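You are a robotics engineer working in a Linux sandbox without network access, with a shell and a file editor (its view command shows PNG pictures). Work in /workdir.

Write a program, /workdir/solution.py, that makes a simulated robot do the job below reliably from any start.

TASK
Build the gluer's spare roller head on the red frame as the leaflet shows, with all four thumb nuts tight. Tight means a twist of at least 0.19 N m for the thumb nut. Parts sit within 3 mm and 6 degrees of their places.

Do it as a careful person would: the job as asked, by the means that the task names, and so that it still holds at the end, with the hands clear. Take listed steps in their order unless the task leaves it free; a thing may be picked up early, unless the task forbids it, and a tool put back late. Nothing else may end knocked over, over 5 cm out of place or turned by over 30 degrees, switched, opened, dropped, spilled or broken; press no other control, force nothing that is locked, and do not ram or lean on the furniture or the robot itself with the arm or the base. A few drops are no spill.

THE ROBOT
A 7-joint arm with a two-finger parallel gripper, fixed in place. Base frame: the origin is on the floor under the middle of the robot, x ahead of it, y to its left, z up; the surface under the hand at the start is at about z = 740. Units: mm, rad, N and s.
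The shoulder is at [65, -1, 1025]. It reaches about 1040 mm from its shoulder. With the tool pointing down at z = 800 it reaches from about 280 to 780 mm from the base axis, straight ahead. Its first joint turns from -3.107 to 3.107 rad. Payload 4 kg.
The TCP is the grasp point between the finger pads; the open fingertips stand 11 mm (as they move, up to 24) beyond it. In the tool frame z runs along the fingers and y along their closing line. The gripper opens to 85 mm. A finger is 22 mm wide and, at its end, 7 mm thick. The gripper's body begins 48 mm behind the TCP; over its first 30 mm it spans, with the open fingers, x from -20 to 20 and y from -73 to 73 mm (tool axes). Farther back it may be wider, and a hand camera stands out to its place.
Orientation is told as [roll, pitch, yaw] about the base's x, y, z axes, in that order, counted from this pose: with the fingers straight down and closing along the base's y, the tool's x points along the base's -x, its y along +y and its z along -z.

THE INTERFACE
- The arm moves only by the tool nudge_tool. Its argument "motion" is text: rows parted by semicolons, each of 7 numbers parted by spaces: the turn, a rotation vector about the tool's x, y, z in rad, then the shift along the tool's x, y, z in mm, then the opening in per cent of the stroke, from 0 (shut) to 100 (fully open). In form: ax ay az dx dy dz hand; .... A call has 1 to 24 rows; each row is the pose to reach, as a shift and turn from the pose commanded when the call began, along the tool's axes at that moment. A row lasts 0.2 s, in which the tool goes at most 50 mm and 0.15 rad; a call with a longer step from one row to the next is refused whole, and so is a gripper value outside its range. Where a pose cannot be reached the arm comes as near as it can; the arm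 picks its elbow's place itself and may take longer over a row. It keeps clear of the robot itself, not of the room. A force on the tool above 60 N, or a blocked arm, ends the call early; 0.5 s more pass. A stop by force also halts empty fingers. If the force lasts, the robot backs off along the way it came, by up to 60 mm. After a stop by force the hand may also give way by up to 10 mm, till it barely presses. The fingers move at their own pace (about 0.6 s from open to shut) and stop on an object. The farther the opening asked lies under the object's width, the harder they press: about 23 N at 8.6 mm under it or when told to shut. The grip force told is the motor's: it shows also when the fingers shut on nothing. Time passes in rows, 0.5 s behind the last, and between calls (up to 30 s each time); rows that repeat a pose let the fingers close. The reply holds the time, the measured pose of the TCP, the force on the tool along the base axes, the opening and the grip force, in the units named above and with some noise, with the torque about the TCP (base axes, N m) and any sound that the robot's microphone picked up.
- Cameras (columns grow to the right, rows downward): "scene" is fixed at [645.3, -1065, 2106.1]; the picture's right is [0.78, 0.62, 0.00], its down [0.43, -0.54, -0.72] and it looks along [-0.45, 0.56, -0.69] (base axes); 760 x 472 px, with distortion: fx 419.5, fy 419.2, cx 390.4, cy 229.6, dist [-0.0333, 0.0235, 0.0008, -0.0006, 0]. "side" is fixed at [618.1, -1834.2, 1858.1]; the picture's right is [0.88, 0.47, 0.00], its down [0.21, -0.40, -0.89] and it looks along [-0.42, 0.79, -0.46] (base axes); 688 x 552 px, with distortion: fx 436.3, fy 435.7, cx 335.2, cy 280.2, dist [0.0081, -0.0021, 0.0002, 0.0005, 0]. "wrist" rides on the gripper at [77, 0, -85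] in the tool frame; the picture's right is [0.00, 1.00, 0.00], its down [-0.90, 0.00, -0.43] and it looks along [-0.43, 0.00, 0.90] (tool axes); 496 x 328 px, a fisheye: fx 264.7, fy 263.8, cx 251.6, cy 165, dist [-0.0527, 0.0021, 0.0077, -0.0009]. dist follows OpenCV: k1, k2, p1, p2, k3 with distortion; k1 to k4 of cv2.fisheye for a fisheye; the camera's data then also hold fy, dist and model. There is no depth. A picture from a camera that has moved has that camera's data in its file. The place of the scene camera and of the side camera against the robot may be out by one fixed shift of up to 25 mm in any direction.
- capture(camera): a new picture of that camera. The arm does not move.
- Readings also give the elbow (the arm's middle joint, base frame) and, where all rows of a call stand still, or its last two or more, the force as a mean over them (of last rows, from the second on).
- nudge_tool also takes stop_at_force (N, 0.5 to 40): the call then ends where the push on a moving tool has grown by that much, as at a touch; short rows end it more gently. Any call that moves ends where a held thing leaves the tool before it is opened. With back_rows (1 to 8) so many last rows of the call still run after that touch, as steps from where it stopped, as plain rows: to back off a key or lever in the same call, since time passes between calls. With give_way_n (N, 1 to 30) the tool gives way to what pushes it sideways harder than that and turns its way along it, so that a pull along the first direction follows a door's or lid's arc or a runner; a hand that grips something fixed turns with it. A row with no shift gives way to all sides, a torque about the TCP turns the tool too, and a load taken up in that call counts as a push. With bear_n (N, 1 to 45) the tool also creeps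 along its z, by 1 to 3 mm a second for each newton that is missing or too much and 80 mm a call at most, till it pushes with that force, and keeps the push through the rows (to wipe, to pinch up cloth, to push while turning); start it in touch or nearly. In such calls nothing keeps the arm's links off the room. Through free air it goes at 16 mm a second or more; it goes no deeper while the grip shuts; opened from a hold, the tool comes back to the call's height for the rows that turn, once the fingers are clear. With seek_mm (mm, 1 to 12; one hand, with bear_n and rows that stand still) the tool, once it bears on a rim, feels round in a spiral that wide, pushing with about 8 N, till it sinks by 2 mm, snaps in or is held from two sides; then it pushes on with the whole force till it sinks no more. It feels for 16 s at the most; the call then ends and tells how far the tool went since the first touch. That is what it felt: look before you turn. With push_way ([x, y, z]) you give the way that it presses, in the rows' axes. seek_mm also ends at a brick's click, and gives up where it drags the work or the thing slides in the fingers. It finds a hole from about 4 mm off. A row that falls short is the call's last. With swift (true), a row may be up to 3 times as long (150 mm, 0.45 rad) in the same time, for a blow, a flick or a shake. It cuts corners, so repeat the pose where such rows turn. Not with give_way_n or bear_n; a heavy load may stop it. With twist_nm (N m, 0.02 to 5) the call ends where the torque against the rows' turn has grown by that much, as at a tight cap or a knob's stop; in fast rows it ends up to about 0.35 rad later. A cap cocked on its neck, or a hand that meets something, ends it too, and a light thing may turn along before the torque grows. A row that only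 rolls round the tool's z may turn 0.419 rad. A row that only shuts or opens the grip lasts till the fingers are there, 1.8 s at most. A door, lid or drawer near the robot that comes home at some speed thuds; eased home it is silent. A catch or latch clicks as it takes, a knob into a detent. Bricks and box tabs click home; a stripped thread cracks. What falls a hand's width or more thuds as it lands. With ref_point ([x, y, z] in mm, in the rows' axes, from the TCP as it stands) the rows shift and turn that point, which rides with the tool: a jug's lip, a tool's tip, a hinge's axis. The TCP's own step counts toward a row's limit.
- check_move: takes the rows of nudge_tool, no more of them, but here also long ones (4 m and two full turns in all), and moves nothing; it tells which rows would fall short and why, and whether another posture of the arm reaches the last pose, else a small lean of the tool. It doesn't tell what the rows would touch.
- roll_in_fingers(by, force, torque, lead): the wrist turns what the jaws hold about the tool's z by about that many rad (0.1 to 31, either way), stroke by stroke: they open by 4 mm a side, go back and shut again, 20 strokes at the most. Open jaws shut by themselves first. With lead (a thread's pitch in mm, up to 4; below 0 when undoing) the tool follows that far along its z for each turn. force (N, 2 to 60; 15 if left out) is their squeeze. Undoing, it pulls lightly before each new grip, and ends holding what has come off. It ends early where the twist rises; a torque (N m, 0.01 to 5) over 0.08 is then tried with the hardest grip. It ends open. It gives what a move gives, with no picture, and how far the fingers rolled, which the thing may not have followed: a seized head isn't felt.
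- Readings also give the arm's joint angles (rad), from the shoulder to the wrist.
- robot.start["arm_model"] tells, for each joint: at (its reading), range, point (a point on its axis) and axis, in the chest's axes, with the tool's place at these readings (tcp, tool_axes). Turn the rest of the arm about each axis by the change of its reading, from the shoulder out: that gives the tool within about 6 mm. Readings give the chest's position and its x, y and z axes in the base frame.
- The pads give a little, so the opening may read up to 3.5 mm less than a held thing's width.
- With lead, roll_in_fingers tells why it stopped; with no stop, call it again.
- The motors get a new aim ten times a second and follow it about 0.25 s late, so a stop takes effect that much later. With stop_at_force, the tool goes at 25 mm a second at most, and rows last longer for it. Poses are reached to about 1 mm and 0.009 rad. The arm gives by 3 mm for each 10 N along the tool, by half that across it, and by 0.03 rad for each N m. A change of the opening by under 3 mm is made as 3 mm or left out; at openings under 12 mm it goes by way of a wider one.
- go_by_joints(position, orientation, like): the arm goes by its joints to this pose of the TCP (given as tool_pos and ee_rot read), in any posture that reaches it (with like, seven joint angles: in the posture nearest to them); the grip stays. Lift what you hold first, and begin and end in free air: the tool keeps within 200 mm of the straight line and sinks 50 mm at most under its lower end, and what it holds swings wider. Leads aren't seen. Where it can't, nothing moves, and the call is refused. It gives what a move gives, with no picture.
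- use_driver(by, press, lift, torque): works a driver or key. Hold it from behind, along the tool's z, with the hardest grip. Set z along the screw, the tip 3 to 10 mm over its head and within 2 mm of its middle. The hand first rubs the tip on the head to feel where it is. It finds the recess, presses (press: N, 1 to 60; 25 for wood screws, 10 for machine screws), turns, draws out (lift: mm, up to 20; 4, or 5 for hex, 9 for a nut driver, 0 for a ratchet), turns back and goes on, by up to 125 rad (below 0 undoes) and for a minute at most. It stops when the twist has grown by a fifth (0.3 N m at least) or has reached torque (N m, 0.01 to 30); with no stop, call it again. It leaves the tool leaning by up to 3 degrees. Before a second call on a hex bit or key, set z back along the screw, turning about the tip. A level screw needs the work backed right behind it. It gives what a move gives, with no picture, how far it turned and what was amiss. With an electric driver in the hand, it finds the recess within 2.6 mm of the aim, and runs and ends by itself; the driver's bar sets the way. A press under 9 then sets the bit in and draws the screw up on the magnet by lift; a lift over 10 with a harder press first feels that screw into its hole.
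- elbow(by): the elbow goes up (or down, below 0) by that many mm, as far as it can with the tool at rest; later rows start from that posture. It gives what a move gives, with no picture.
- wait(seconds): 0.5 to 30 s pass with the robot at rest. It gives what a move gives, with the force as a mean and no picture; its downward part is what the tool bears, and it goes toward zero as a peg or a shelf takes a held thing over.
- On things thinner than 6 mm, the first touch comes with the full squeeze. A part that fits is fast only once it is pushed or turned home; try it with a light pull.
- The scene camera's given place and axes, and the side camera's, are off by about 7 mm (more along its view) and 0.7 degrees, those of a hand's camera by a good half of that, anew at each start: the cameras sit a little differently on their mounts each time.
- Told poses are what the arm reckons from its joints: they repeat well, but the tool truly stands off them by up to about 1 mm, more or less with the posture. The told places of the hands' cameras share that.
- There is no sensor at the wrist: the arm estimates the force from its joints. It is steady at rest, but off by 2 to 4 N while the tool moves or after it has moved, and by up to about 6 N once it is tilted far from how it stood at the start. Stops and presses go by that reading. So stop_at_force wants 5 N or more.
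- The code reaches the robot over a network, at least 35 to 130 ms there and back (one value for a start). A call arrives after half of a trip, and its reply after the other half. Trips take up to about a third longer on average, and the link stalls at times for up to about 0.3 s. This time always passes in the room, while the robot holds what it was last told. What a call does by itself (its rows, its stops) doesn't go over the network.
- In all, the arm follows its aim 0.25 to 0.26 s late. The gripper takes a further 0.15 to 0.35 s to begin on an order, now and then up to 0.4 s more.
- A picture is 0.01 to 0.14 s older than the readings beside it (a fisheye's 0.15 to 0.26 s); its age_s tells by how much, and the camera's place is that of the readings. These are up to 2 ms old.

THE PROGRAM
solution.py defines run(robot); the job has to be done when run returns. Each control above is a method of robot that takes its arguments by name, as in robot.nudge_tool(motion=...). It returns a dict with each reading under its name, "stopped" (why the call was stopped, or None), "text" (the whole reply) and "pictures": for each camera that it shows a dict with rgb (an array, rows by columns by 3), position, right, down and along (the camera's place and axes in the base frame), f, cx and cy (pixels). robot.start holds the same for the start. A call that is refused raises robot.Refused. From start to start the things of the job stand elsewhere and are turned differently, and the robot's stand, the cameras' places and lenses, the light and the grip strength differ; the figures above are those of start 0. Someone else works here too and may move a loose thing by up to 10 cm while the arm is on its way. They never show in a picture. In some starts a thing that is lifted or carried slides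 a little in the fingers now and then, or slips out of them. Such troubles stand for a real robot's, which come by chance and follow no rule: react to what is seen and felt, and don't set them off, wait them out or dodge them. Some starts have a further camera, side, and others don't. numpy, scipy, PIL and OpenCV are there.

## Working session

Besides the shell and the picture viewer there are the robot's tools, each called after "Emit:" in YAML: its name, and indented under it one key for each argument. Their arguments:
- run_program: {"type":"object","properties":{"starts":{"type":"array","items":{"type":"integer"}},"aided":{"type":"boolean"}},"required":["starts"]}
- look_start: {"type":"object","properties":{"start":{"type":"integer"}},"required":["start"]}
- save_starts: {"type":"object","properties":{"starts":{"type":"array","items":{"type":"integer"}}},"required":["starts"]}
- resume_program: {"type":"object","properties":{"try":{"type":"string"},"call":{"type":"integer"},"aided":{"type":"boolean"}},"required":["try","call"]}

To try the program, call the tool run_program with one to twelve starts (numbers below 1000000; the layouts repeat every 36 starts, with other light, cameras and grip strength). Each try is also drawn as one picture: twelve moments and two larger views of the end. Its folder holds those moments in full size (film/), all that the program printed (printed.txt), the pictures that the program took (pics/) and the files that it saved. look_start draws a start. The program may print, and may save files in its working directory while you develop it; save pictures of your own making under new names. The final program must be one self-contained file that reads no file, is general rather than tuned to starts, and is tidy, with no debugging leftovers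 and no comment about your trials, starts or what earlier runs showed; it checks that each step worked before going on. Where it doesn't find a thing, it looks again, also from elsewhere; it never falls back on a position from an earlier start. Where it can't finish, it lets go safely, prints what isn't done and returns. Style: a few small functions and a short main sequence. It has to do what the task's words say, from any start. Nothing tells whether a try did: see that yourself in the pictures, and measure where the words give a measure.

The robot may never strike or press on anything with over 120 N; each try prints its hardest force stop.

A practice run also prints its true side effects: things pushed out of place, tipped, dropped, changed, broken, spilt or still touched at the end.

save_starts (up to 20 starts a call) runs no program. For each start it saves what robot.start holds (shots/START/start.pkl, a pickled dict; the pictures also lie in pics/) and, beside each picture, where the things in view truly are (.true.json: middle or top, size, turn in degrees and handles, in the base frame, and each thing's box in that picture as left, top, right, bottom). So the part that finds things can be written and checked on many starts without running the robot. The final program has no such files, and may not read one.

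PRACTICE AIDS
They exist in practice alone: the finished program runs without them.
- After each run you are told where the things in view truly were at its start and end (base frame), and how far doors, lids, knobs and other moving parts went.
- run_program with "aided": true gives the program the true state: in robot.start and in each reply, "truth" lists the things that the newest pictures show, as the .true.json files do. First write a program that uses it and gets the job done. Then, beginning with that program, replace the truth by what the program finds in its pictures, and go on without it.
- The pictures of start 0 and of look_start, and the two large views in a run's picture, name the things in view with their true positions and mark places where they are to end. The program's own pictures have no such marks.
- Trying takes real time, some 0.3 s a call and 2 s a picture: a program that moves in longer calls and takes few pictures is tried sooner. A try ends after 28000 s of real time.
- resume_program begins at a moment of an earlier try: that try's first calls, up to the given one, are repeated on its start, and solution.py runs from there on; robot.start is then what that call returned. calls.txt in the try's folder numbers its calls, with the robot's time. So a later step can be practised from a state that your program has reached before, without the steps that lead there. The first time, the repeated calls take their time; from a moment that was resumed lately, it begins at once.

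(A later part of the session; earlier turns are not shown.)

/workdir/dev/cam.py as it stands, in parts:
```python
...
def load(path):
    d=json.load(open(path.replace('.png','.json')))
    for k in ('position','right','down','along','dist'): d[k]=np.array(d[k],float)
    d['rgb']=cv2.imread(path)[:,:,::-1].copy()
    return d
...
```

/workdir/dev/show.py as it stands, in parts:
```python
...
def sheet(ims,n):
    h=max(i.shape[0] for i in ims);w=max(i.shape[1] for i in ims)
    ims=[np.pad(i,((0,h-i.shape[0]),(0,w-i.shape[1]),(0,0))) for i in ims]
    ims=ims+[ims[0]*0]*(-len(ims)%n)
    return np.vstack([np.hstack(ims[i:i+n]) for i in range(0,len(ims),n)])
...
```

View /workdir/pics/a.png

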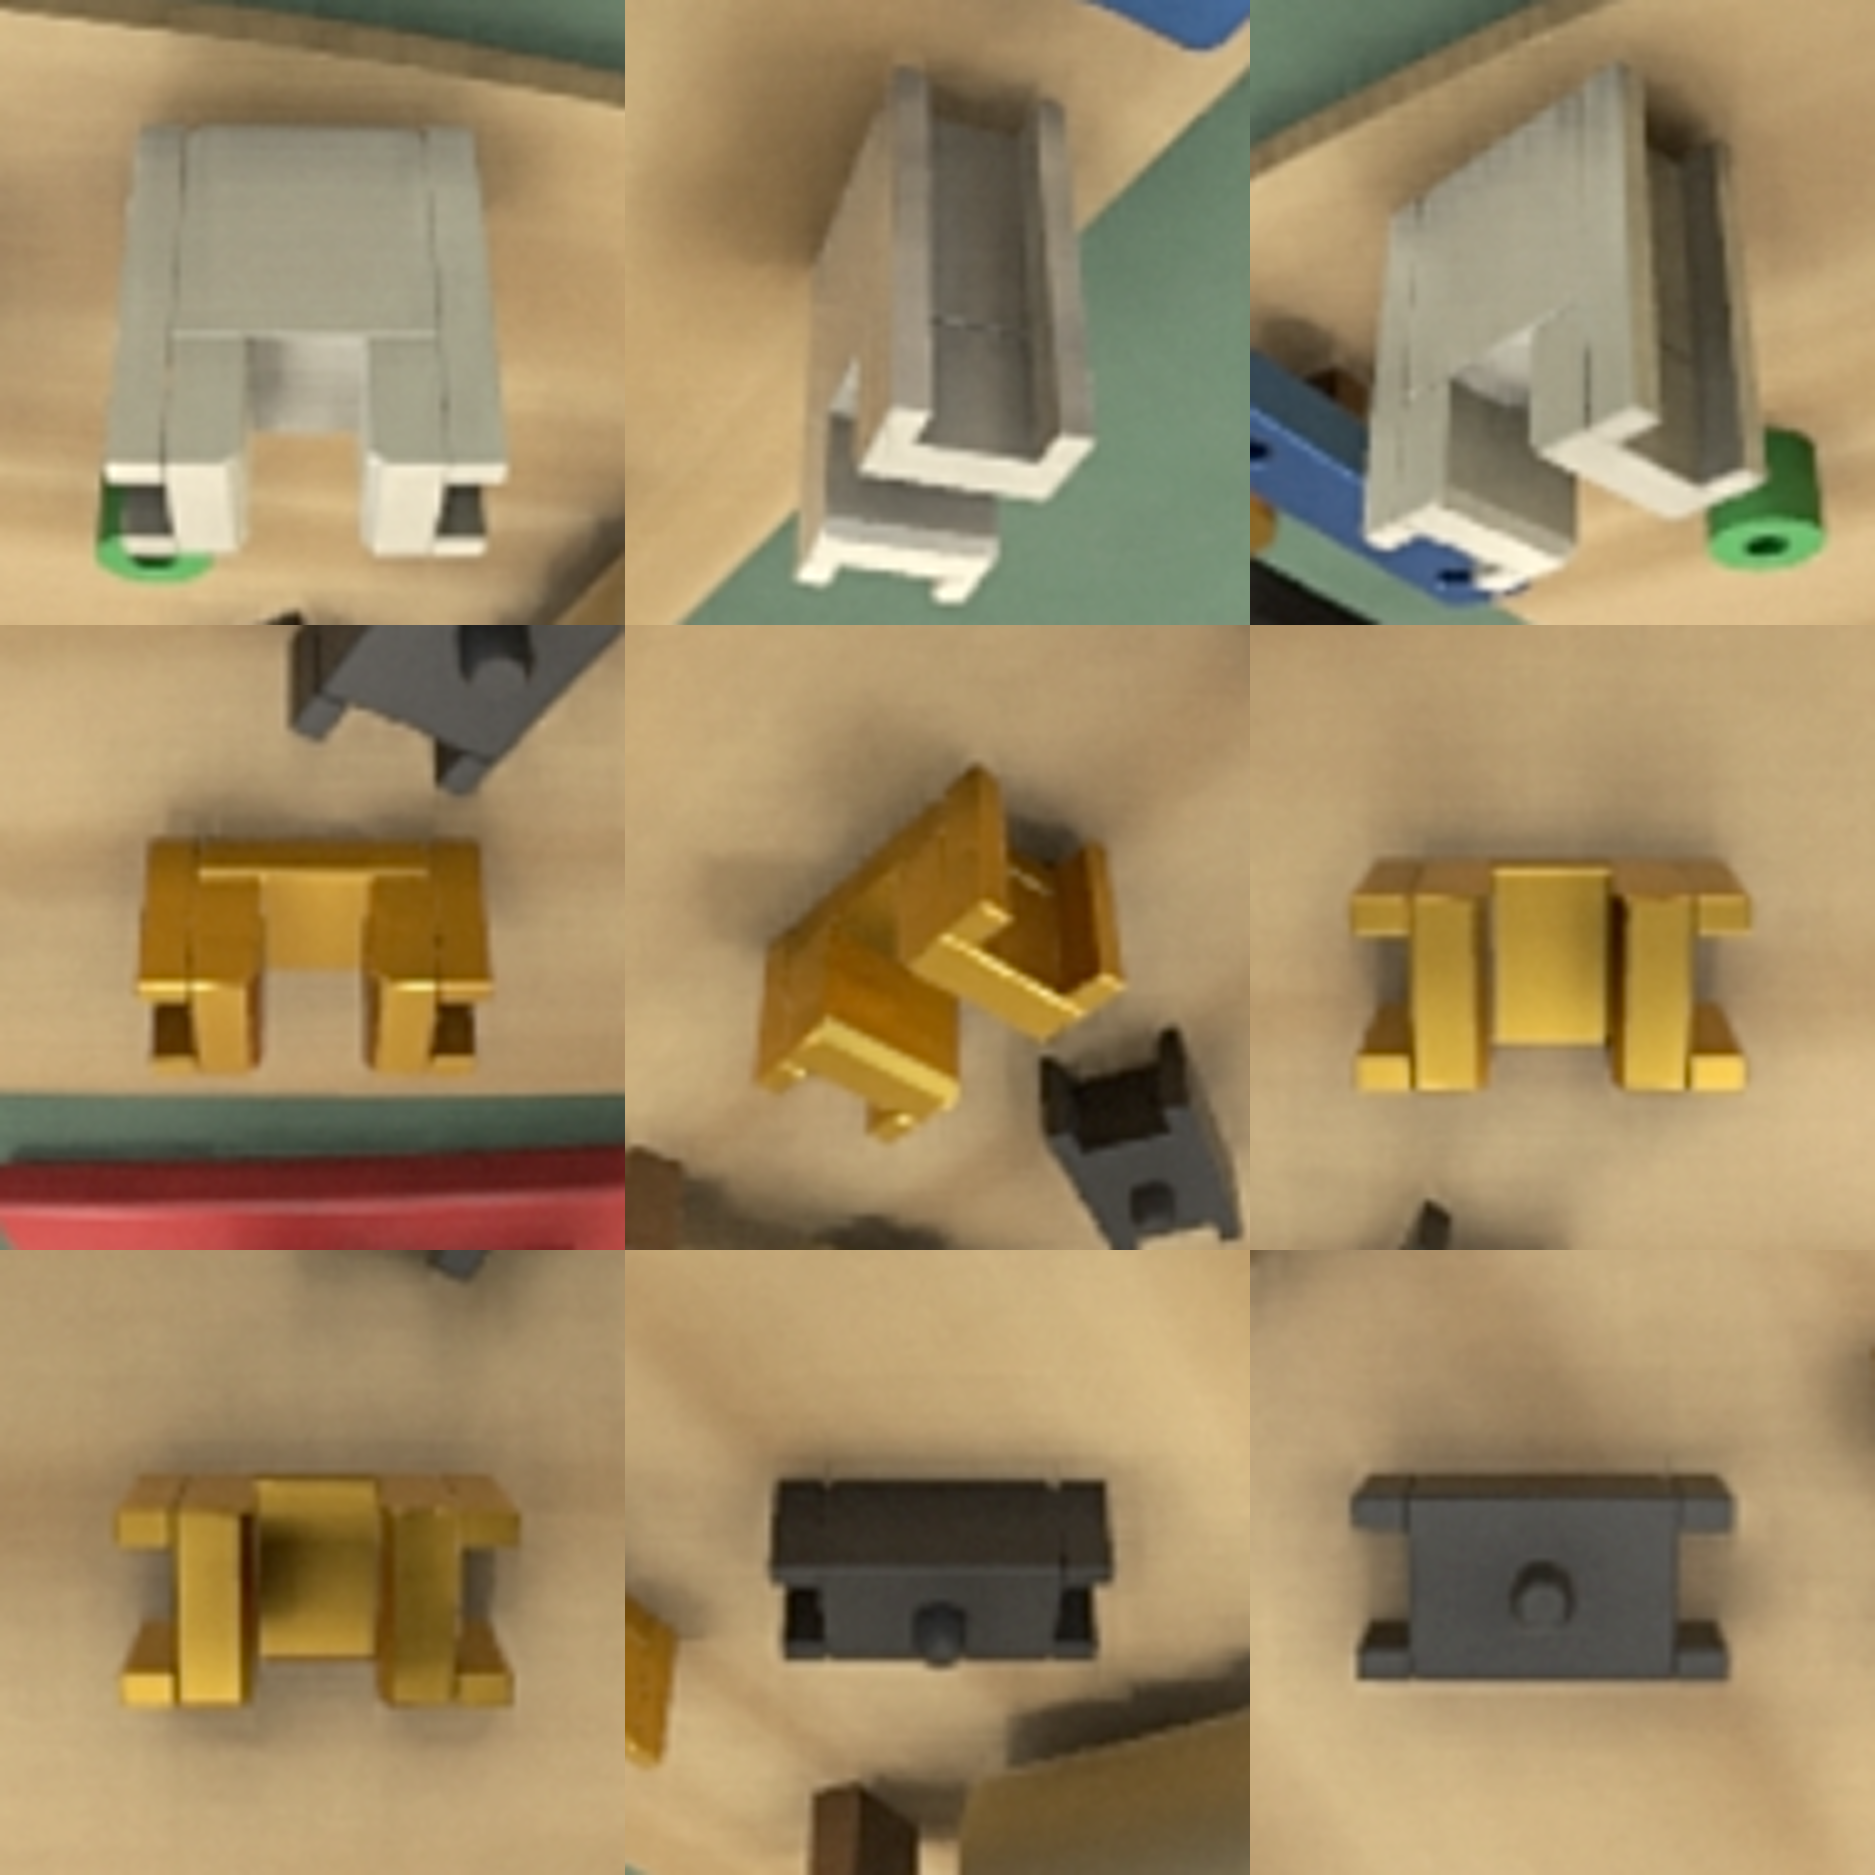

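View /workdir/pics/b.png

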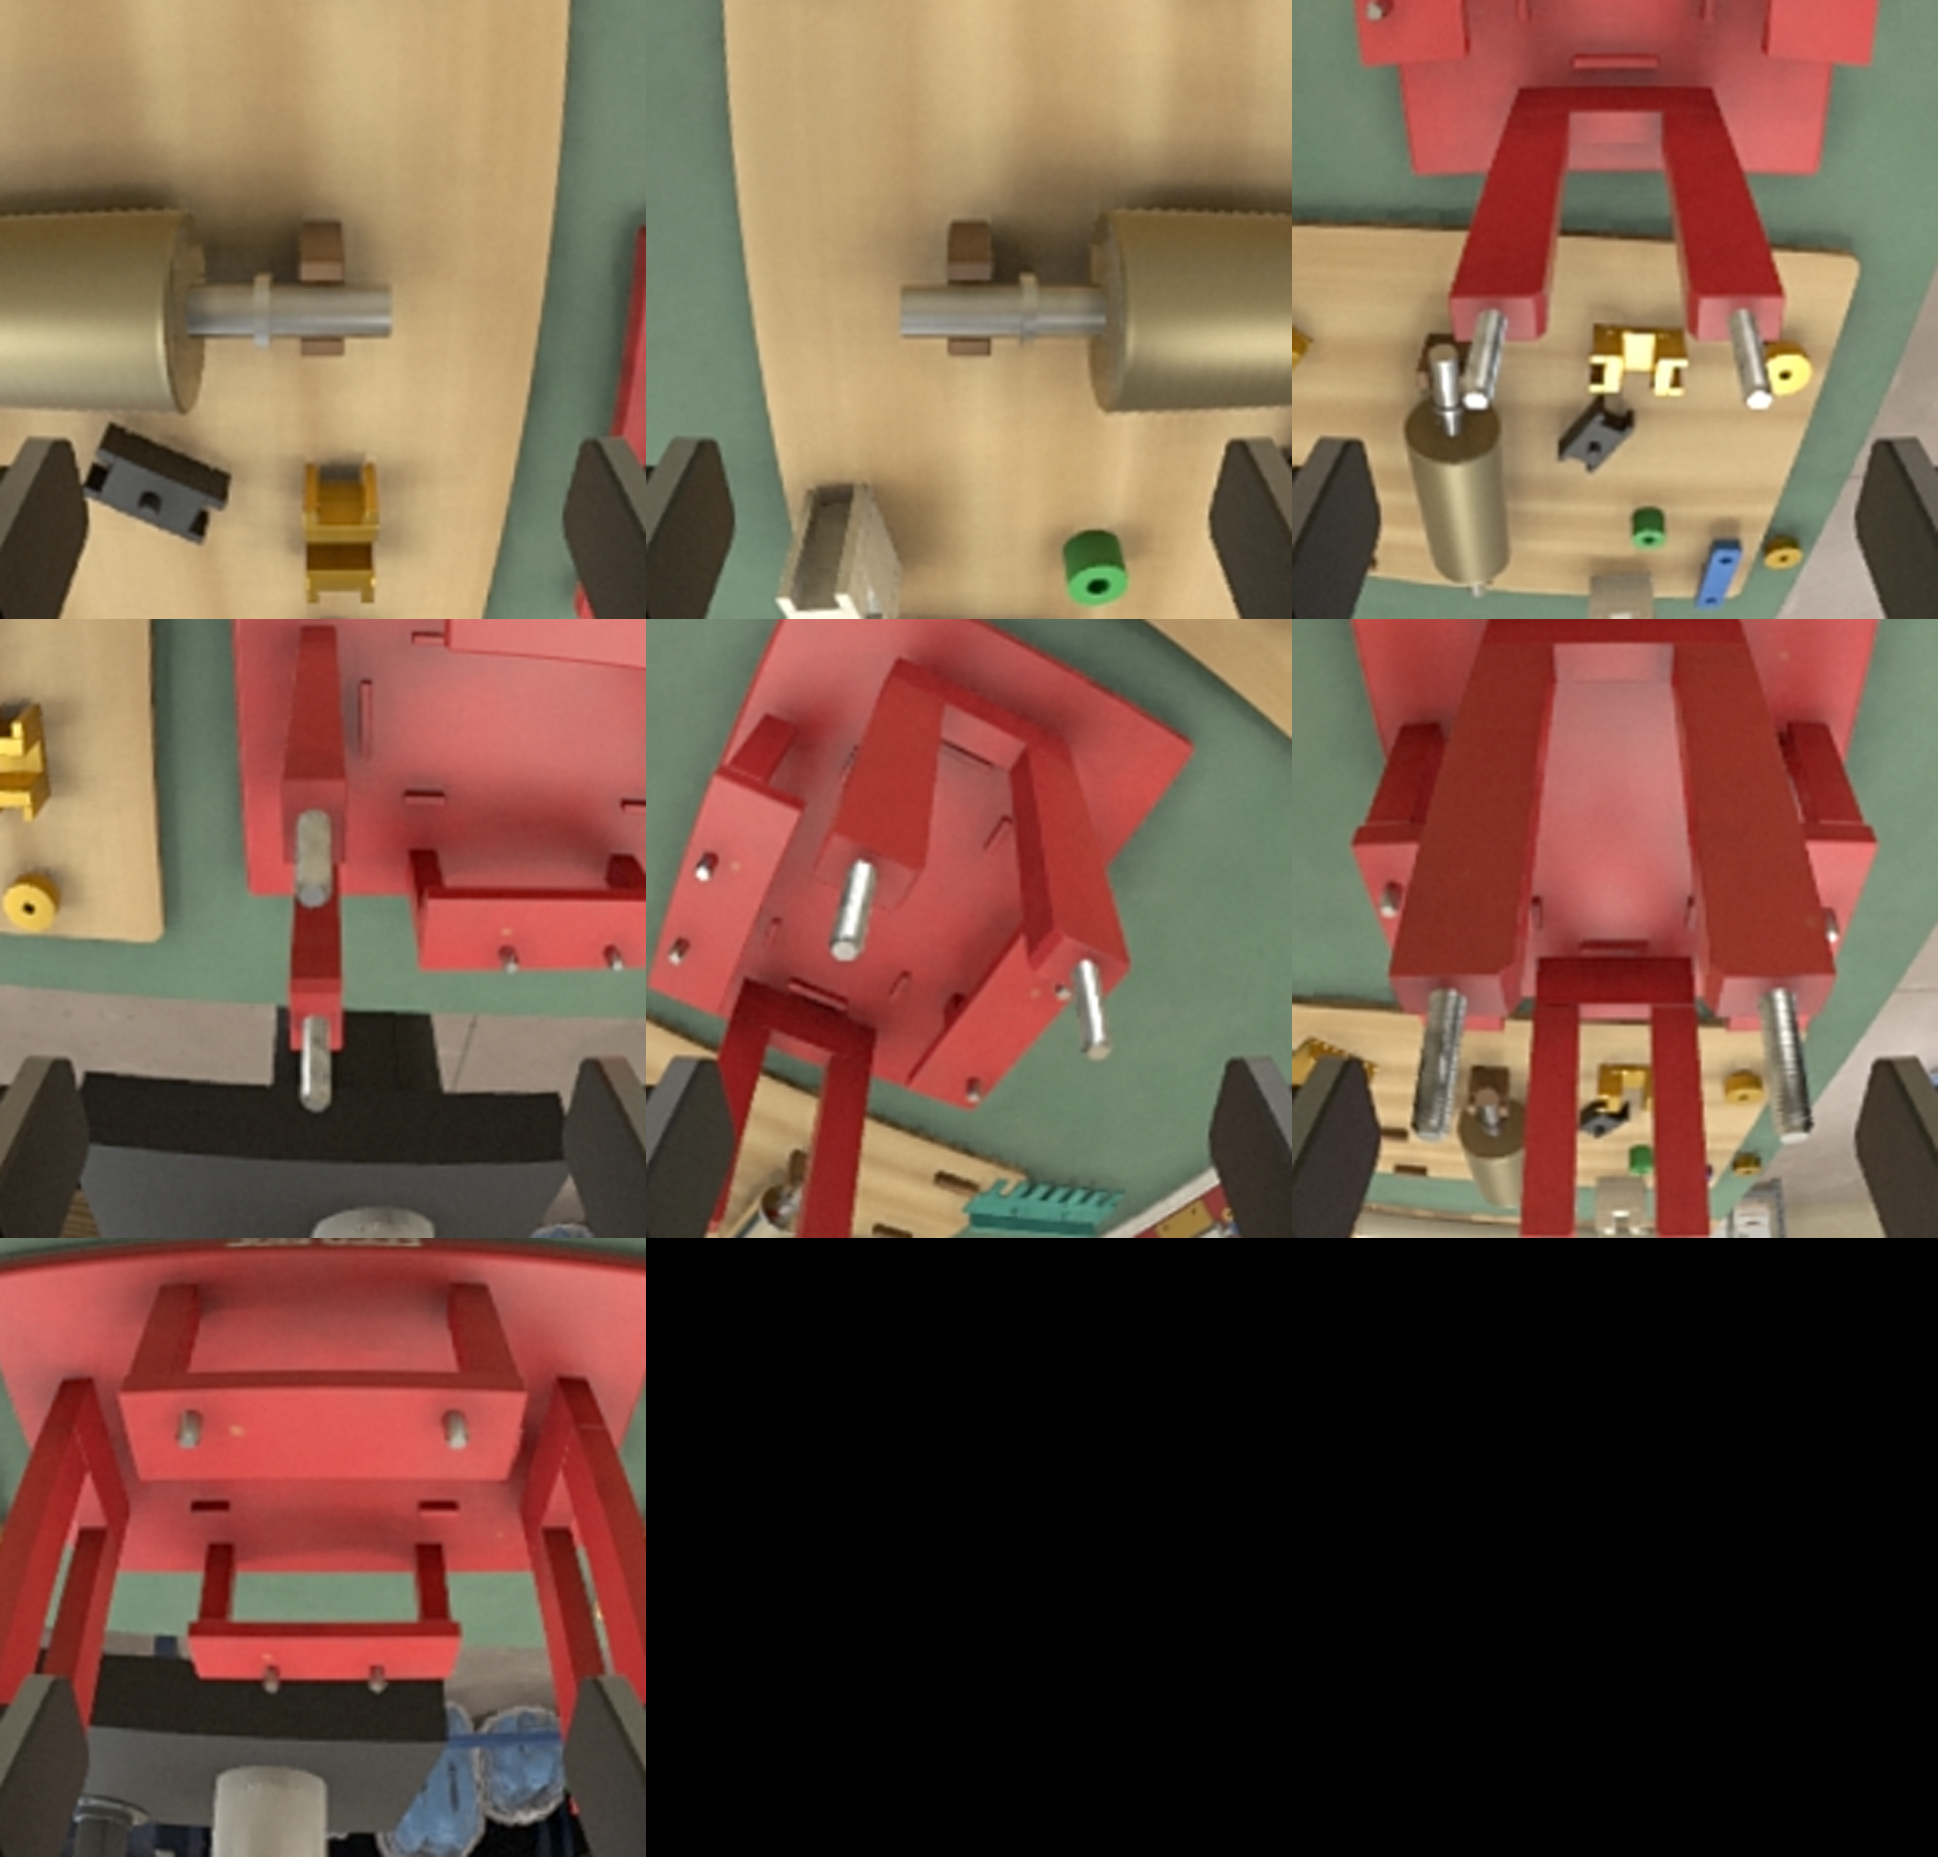

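View /workdir/pics/c.png

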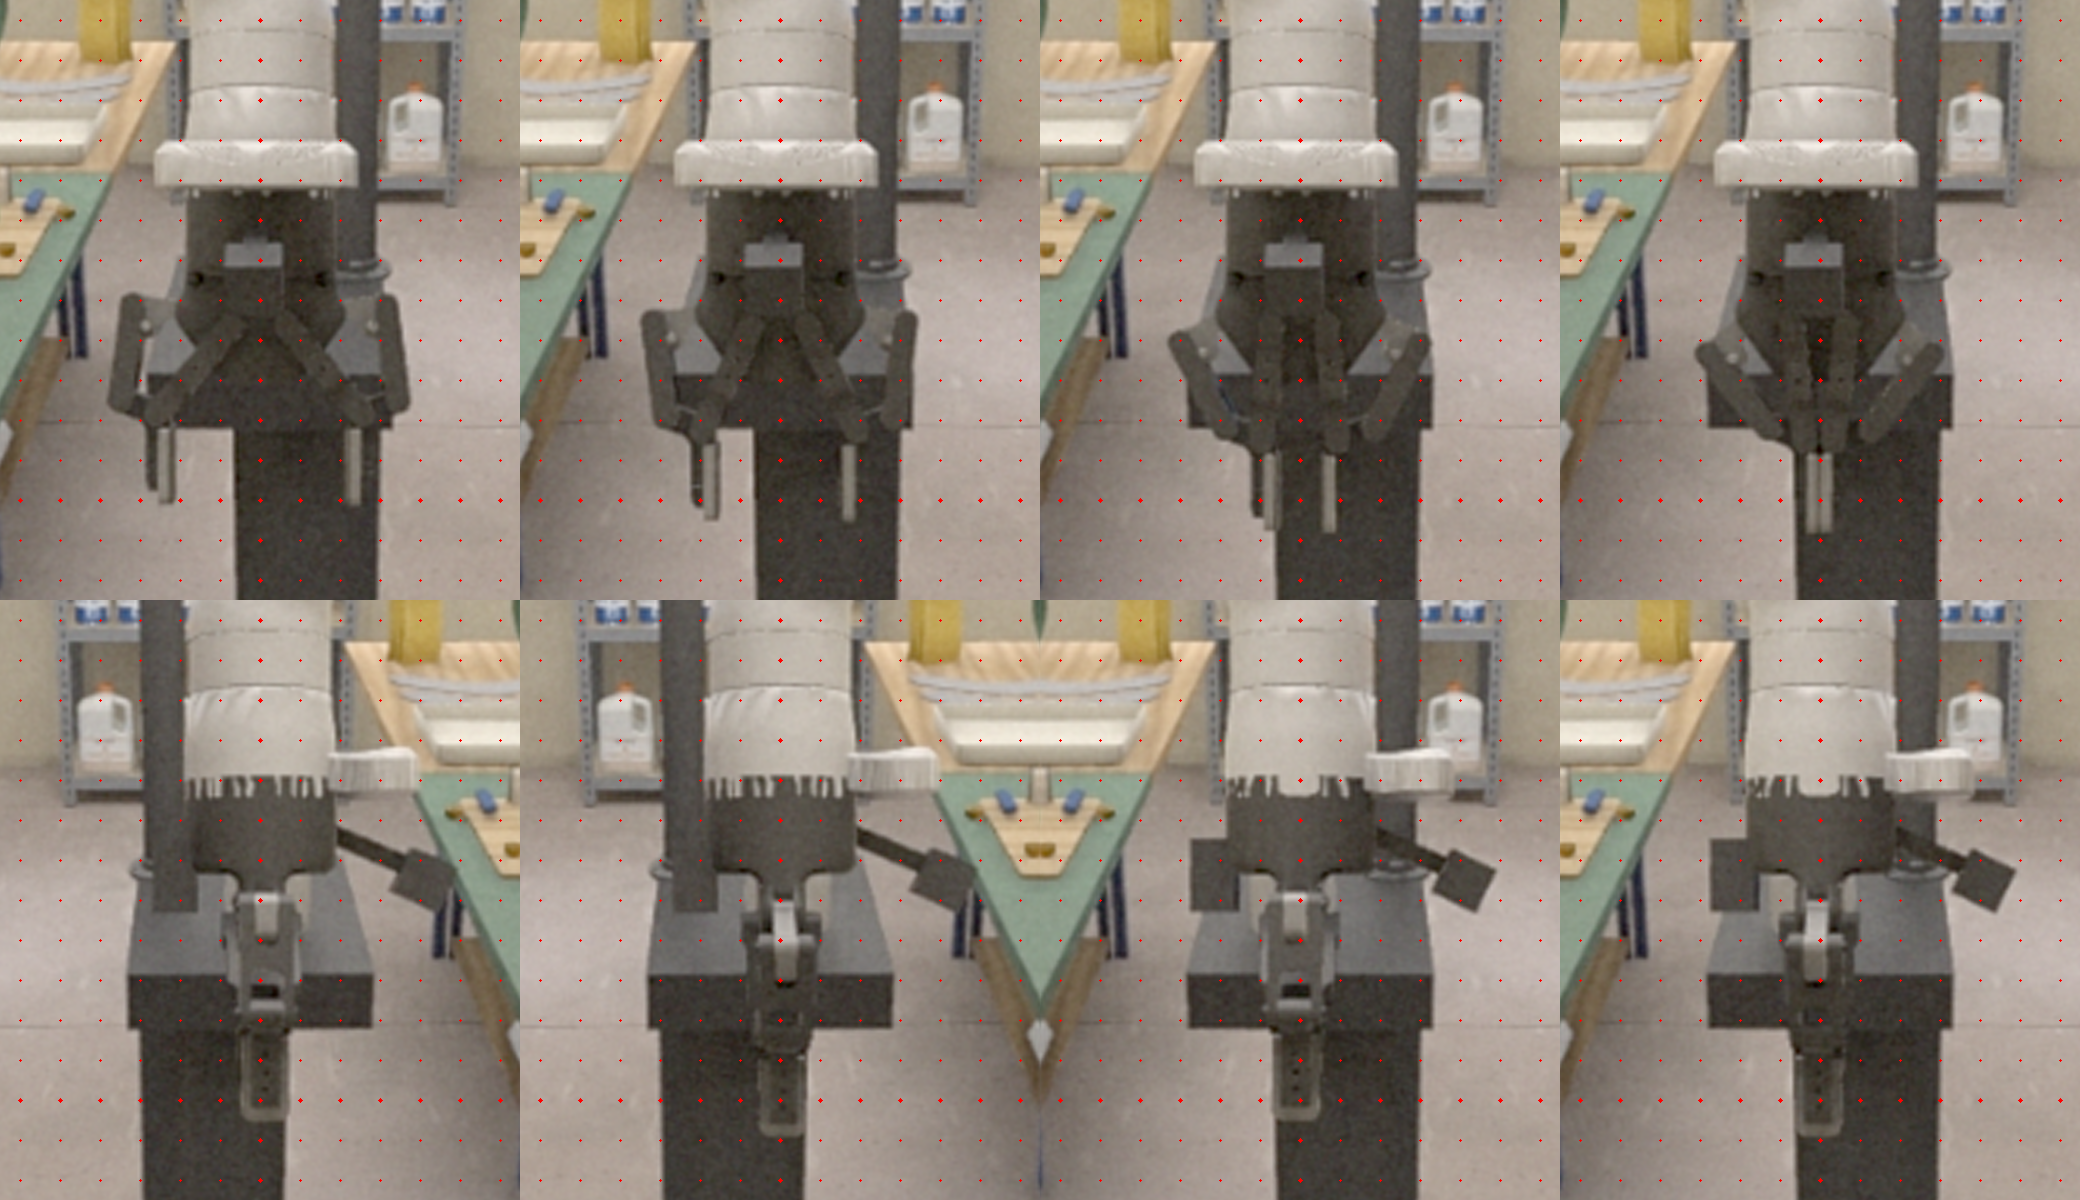

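```bash
cd /workdir; cat > dev/core.py <<'E'
import numpy as np, cv2
from scipy.spatial.transform import Rotation

def turn(w): return Rotation.from_rotvec(w).as_matrix()
def rotvec(R): return Rotation.from_matrix(R).as_rotvec()
def pose(p=(0,0,0), R=np.eye(3)):
    T=np.eye(4); T[:3,:3]=R; T[:3,3]=p; return T
def yawed(a): return turn([0,0,a])
def apply(T,P): return np.asarray(P,float)@T[:3,:3].T+T[:3,3]
def inv(T): return pose(-T[:3,:3].T@T[:3,3],T[:3,:3].T)

class Shape:
    """boxes (x0,x1,y0,y1,z0,z1); rods (axis,u,v,r,lo,hi); holes like rods"""
    def __init__(s,boxes=(),rods=(),holes=(),step=1.5):
        b=np.array(boxes,float).reshape(-1,3,2); s.lo,s.hi=b.min(2),b.max(2)
        s.rods,s.holes,s.step=list(rods),list(holes),step
        P,T,ID=[np.zeros((0,3))],[np.zeros((0,3))],[]
        for n,(lo,hi) in enumerate(zip(s.lo,s.hi)):
            for a in range(3):
                u,v=(a+1)%3,(a+2)%3; k=max(1,int((hi[a]-lo[a])/step))
                for fu in (0,1):
                    for fv in (0,1):
                        f=np.zeros((k,3)); f[:,a]=(np.arange(k)+.5)/k; f[:,u]=fu; f[:,v]=fv
                        p=lo+f*(hi-lo); E=np.eye(3)
                        q=[s.inside(p+.1*(i*E[u]+j*E[v])) for i,j in ((1,1),(1,-1),(-1,-1),(-1,1))]
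                        ok=np.sum(q,0)%2==1
                        P.append(p[ok]); T.append(np.tile(E[a],(ok.sum(),1))); ID+=[(0,n,*x) for x in f[ok]]
        for kind,L in ((1,s.rods),(2,s.holes)):
            for n,(a,u,v,r,lo,hi) in enumerate(L):
                k=max(10,int(2*np.pi*r/step)); t=np.arange(k)*2*np.pi/k
                for e,h in enumerate((lo,hi)):
                    P.append(np.roll(np.c_[np.full(k,h),u+r*np.cos(t),v+r*np.sin(t)],a,1))
                    T.append(np.roll(np.c_[0*t,-np.sin(t),np.cos(t)],a,1)); ID+=[(kind,n,x,e,0) for x in t]
        s.P,s.T,s.ID=np.vstack(P),np.vstack(T),np.array(ID).reshape(-1,5)
    def inside(s,P):
        return ((P[:,None]>s.lo)&(P[:,None]<s.hi)).all(2).any(1)
    def blocks(s,eye,P,shrink=.15):
        d=eye-P; d[np.abs(d)<1e-6]=1e-6
        a,b=(s.lo+shrink-P[:,None])/d[:,None],(s.hi-shrink-P[:,None])/d[:,None]
        hit=(np.maximum(np.minimum(a,b).max(2),0)<np.minimum(np.maximum(a,b).min(2),1)).any(1)
        for ax,u,v,r,lo,hi in s.rods:
            p,e=np.roll(P,-ax,1)-[0,u,v],np.roll(d,-ax,1)
            A=(e[:,1:]**2).sum(1); B=(p[:,1:]*e[:,1:]).sum(1); D=B*B-A*((p[:,1:]**2).sum(1)-(r-shrink)**2)
            q=np.sqrt(np.maximum(D,0)); t0,t1=(lo+shrink-p[:,0])/e[:,0],(hi-shrink-p[:,0])/e[:,0]
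            hit|=(D>0)&(np.maximum(np.maximum((-B-q)/A,np.minimum(t0,t1)),0)<np.minimum(np.minimum((-B+q)/A,np.maximum(t0,t1)),1))
        return hit
    def outline(s,eye,ids=False):
        P,T,ID=[s.P],[s.T],[s.ID]
        for n,(a,u,v,r,lo,hi) in enumerate(s.rods):
            e=np.roll(eye,-a)[1:]-[u,v]; k=max(1,int((hi-lo)/s.step)); f=(np.arange(k)+.5)/k
            for sg in (1,-1):
                t=np.arctan2(e[1],e[0])+sg*np.arccos(min(1,r/np.hypot(*e)))
                P.append(np.roll(np.c_[lo+f*(hi-lo),np.full(k,u+r*np.cos(t)),np.full(k,v+r*np.sin(t))],a,1))
                T.append(np.tile(np.eye(3)[a],(k,1))); ID.append(np.c_[np.ones(k),np.full(k,n),np.full(k,t),f,f*0])
        P,T,ID=np.vstack(P),np.vstack(T),np.vstack(ID)
        ok=~s.blocks(eye,P)
        return (P[ok],T[ok],ID[ok]) if ids else (P[ok],T[ok])
    def at(s,ID):
        out=np.zeros((len(ID),3)); n=ID[:,1].astype(int); m=ID[:,0]==0
        out[m]=s.lo[n[m]]+ID[m,2:]*(s.hi-s.lo)[n[m]]
        for kind,L in ((1,s.rods),(2,s.holes)):
            for j,(a,u,v,r,lo,hi) in enumerate(L):
                m=(ID[:,0]==kind)&(n==j); t=ID[m,2]
                out[m]=np.roll(np.c_[lo+ID[m,3]*(hi-lo),u+r*np.cos(t),v+r*np.sin(t)],a,1)
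        return out

def mirrored(box,axes):
    out=[tuple(box)]
    for a in axes:
        out+=[tuple(-v if i//2==a else v for i,v in enumerate(b)) for b in out]
    return out

def tip(w): return 11+np.sqrt(57.5**2-(w/2-5.5)**2)-44
def fingers(w):
    z=tip(w); h=w/2
    return Shape(mirrored((-11.5,11.5,h-.5,h+8,z-38,z+.5),[1])+mirrored((-9,9,h,h+16,z-38,z-5),[1])+mirrored((-21,21,h-1,h+35,z-100,z-37),[1])+[(-21,21,-45,45,-100,-47)],step=50)

class View:
    def __init__(s,p,mount=np.zeros(6)):
        s.p=p; U,_,Vt=np.linalg.svd(np.array([p['right'],p['down'],p['along']]).T)
        s.told=pose(p['position'],U@Vt); s.remount(mount)
        s.img=cv2.GaussianBlur(p['rgb'].astype(np.float32),(0,0),.5)
        s.tool=s.told@inv(CAMERA); s.hand=fingers(p['width'])
    def remount(s,m): s.T=s.told@pose(m[:3],turn(np.array(m[3:6])/100)); s.eye=s.T[:3,3]
    def project(s,P):
        c=(P-s.eye)@s.T[:3,:3]; k=s.p['dist']
        r=np.hypot(c[...,0],c[...,1])+1e-9; t=np.arctan2(r,c[...,2]); t2=t*t
        g=t*(1+t2*(k[0]+t2*(k[1]+t2*(k[2]+t2*k[3]))))/r
        return np.stack([s.p['cx']+s.p['f']*c[...,0]*g,s.p['cy']+s.p['fy']*c[...,1]*g],-1)
    def sees(s,P,others=()):
        uv=s.project(P); ok=(uv>4).all(1)&(uv<np.array(s.img.shape[1::-1])-5).all(1)
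        for sh,T in [(s.hand,s.tool),*others]:
            Ti=inv(T); ok&=~sh.blocks(apply(Ti,s.eye),apply(Ti,P),0)
        return ok
    def sample(s,uv):
        uv=uv.astype(np.float32); sh=uv.shape[:-1]; uv=uv.reshape(sh[0],-1,2)
        return cv2.remap(s.img,uv[...,0],uv[...,1],cv2.INTER_LINEAR,borderMode=cv2.BORDER_REPLICATE).reshape(*sh,3)
    def match(s,P,T,reach):
        uv=s.project(P); t=s.project(P+.1*T)-uv; L=np.linalg.norm(t,axis=1); t/=L[:,None]+1e-9
        n=np.c_[-t[:,1],t[:,0]]; k=np.arange(-np.ceil(reach*2)*.5-1,reach+1.3,.5)
        prof=s.sample(uv[:,None,None]+k[:,None,None]*n[:,None,None]+np.array([-1,0,1])[:,None]*t[:,None,None]).mean(2)
        g=np.linalg.norm(prof[:,2:]-prof[:,:-2],axis=2); k=k[1:-1]
        a,b,c=g[:,:-2],g[:,1:-1],g[:,2:]; k=k[1:-1]
        val=((b>=a)&(b>c))*b/(b+12)*np.exp(-.5*(k/(reach*.6))**2)
        j=val.argmax(1); i=np.arange(len(P)); a,b,c=a[i,j],b[i,j],c[i,j]
        d=k[j]+.25*np.clip((a-c)/np.minimum(a-2*b+c,-1e-6),-1,1)
        w=(val[i,j]>0)*np.clip((b-2)/15,0,1)*np.minimum(1,L/.1*np.linalg.norm(P-s.eye,axis=1)/s.p['f']*1.5)
        return uv,n,d,w
s_=np.array([[0,1,0],[-.9022,0,-.4314],[-.4314,0,.9022]]).T
CAMERA=pose([77,0,-85],s_)

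def draw(v,shape,T,sc=4,pad=12,others=()):
    P,_=shape.outline(apply(inv(T),v.eye)); P=apply(T,P); uv=v.project(P); ok=v.sees(P,others)
    im=v.p['rgb'][:,:,::-1]; x0,y0=np.clip(uv.min(0)-pad,0,[470,300]).astype(int); x1,y1=np.maximum(uv.max(0)+pad,[x0+20,y0+20]).astype(int)
    im=cv2.resize(np.ascontiguousarray(im[y0:y1,x0:x1]),None,fx=sc,fy=sc,interpolation=cv2.INTER_CUBIC)
    for q in ((uv[ok]-[x0,y0]+.5)*sc-.5): cv2.circle(im,tuple(int(x) for x in q*8),7,(255,255,0),-1,cv2.LINE_AA,3)
    return im
E
cat > dev/dims.py <<'E'
import sys,pickle; sys.path.insert(0,'dev')
from core import *; from show import sheet
from scipy.optimize import least_squares
M=mirrored
def frame(d):
    B=[(-115,115,-80,80,0,d['base'])]
    B+=M((d['px0'],d['px1'],d['py0'],d['py1'],d['base'],d['ptop']-3),[0,1])+M((d['px0'],d['px1'],d['py0']+2.5,d['py1'],d['ptop']-3,d['ptop']),[0,1])
    B+=M((d['px0'],d['px1'],-d['py0'],d['py0'],d['base'],d['sill']),[0])
    B+=M((-d['sx'],d['sx'],d['sy0'],d['sy1'],d['sz0'],d['sz1']),[1])+M((d['lx0'],d['lx1'],d['ly0'],d['ly1'],d['base'],d['sz0']),[0,1])
    B+=M((d['ex0'],d['ex1'],-d['ey'],d['ey'],d['base'],d['lug']),[0])+M((d['gx0'],d['gx1'],d['gy0'],d['gy1'],d['base'],d['lug']),[0,1])
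    R=[(2,i*d['stx'],j*d['sty'],d['str'],d['ptop'],d['stz']) for i in (1,-1) for j in (1,-1)]
    R+=[(2,i*d['wx'],-d['wy'],d['pr'],d['sz1'],d['pz']) for i in (1,-1)]+[(2,i*d['nx'],d['ny'],d['pr'],d['sz1'],d['pz']) for i in (1,-1)]
    return Shape(B,R,step=3)
FR=dict(base=12,px0=78.5,px1=90.5,py0=15.3,py1=34.5,ptop=141,sill=41,sx=49,sy0=41,sy1=71,sz0=65,sz1=70,lx0=35,lx1=47,ly0=50,ly1=62,ex0=67,ex1=70,ey=15,lug=17,gx0=37,gx1=52,gy0=30,gy1=33,stx=84.5,sty=25,str=3,stz=166,wx=32,wy=62.5,nx=20,ny=62.5,pr=2.5,pz=79)
def block(d):
    B=[(-d['t'],d['t'],-d['b'],d['b'],0,d['n'])]+M((d['g'],d['t'],d['b'],d['l'],0,d['h']),[0,1])
    if 'peg' in d: return Shape([(-d['t'],d['t'],-d['b'],d['b'],0,d['h'])]+B[1:],[(2,0,0,d['pr'],d['h'],d['peg'])])
    return Shape(B+M((-d['t'],d['t'],d['u'],d['b'],d['n'],d['h']-2),[1])+M((-d['t'],d['t'],d['u']+1.5,d['b'],d['h']-2,d['h']),[1]))
def ring(d): return Shape([],[(2,0,0,d['r'],0,d['h'])],[(2,0,0,d['hole'],0,d['h'])])
def bar(d): return Shape([(-d['t'],d['t'],-d['l'],d['l'],0,d['h'])],[],[(2,0,j*d['y'],d['hole'],0,d['h']) for j in (1,-1)])
def roller(d): return Shape([],[(0,0,0,d['r'],-d['l'],d['l'])]+[(0,0,0,d['s'],*sorted((j*d['l'],j*d['e']))) for j in (1,-1)]+[(0,0,0,d['c'],*sorted((j*d['c0'],j*d['c1']))) for j in (1,-1)],step=2)
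def plate(d): return Shape([(-d['l'],d['l'],-d['w'],d['w'],0,d['t'])]+M((d['f'],d['l'],-d['w'],d['w'],d['t'],d['h']),[0]),[],[(2,j*d['hx'],-d['hy'],d['hole'],0,d['t']) for j in (1,-1)],step=2)
def comb(d): return Shape([(-d['l'],d['l'],d['y0'],d['w'],0,d['t']),(-d['l'],d['l'],d['f'],d['w'],d['t'],d['h'])]+[(k*d['p']-d['tw'],k*d['p']+d['tw'],-d['w'],d['y0'],d['tz'],d['t']) for k in range(-3,4)],[],[(2,j*d['hx'],d['hy'],d['hole'],0,d['t']) for j in (1,-1)],step=2)
def trough(d): return Shape([(-d['l'],d['l'],-d['w'],d['w'],0,d['b'])]+M((-d['l'],d['l'],d['wi'],d['w'],d['b'],d['h']),[1])+M((d['li'],d['l'],-d['wi'],d['wi'],d['b'],d['h']),[0]),step=2.5)
def fit(build,d,T,views,free=(0,1,2,3,4,5),mount=None,sched=(6,5,4,3,2.5,2,1.5,1.5),dims=True,fixed=()):
    d=dict(d)
    for it,reach in enumerate(sched):
        sh=build(d); keys=[k for k in d if k not in fixed] if dims and it>1 else []
        alt=[build({**d,k:d[k]+.05}) if False else build({**d,k:d[k]+.05}) for k in keys]
        Js,r,W=[],[],[]
        for v in views:
            if mount is not None: v.remount(mount)
            P,Tn,ID=sh.outline(apply(inv(T),v.eye),True); Pw=apply(T,P); ok=v.sees(Pw)
            if ok.sum()<5: continue
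            P,Pw,Tn,ID=P[ok],Pw[ok],Tn[ok]@T[:3,:3].T,ID[ok]
            uv,n,dd,w=v.match(Pw,Tn,reach)
            G=np.stack([((v.project(Pw+.1*e)-uv)*n).sum(1)*10 for e in np.eye(3)],1)
            J=[np.c_[G,np.cross(Pw-T[:3,3],G)/100][:,list(free)]]
            J+=[(((a.at(ID)-P)@T[:3,:3].T*G).sum(1)/.05)[:,None] for a in alt]
            if mount is not None: J.append(-np.c_[G@v.T[:3,:3],np.cross(Pw-v.eye,G)@v.T[:3,:3]/100])
            Js.append(np.hstack(J)); r.append(dd); W.append(w)
        J,r,W=np.vstack(Js),np.concatenate(r),np.concatenate(W); x=np.zeros(J.shape[1])
        for _ in range(6):
            w=W/(1+((r-J@x)/(reach*.25))**2)**1.5; x=np.linalg.solve(J.T@(J*w[:,None])+.5*np.eye(len(x)),J.T@(w*r))
        m=np.zeros(6); m[list(free)]=x[:len(free)]; T=pose(T[:3,3]+m[:3],turn(m[3:]/100)@T[:3,:3])
        for k,u in zip(keys,x[len(free):]): d[k]+=u
        if mount is not None: mount=mount+x[-6:]
    print({k:round(float(v),2) for k,v in d.items()},'\n  pose',T[:3,3].round(2),np.degrees(Rotation.from_matrix(T[:3,:3]).as_euler('xyz')).round(2),'med',np.median(abs(r[W>.5])).round(2),mount)
    return d,T,mount
m0=np.array([-0.07,-1.83,4.89,-0.55,0.57,-0.08])
A=pickle.load(open('runs/005_start2/views.pkl','rb')); B=pickle.load(open('runs/006_start2/views.pkl','rb'))
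if __name__=='__main__':
    V=[View(p,m0) for p in A[:14]+B[11:16]]
    d,T,m=fit(frame,FR,pose([463,-18,740],yawed(np.radians(94))),V,mount=m0,free=(0,1,5),sched=(6,5,4,4,3,3,2.5,2,2,1.5,1.5))
    cv2.imwrite('pics/a.png',sheet([draw(V[i],frame(d),T,2.6) for i in (3,6,12,16,17,18)],3))
    for v in V: fit(frame,d,T,[v],dims=False,sched=(2,1.5,1.5),free=(0,1,2,5)) if 0 else None
E
time python3 dev/dims.py
```

```text
{'base': 12.75, 'px0': 79.57, 'px1': 91.0, 'py0': 15.15, 'py1': 34.92, 'ptop': 142.54, 'sill': 39.84, 'sx': 50.24, 'sy0': 41.46, 'sy1': 69.72, 'sz0': 71.17, 'sz1': 71.27, 'lx0': 37.89, 'lx1': 48.88, 'ly0': 52.45, 'ly1': 57.56, 'ex0': 67.04, 'ex1': 70.13, 'ey': 14.47, 'lug': 20.43, 'gx0': 37.07, 'gx1': 53.27, 'gy0': 30.18, 'gy1': 33.07, 'stx': 85.12, 'sty': 25.89, 'str': 2.01, 'stz': 167.09, 'wx': 32.09, 'wy': 63.2, 'nx': 20.06, 'ny': 63.22, 'pr': 1.82, 'pz': 80.48} 
  pose [461.92 -17.32 740.  ] [ 0.    0.   94.04] med 0.32 [-0.36838157 -1.77838149  3.56819382 -0.65917638  0.70256906  0.07006913]
real	0m14.253s
user	0m15.198s
sys	0m0.305s
```

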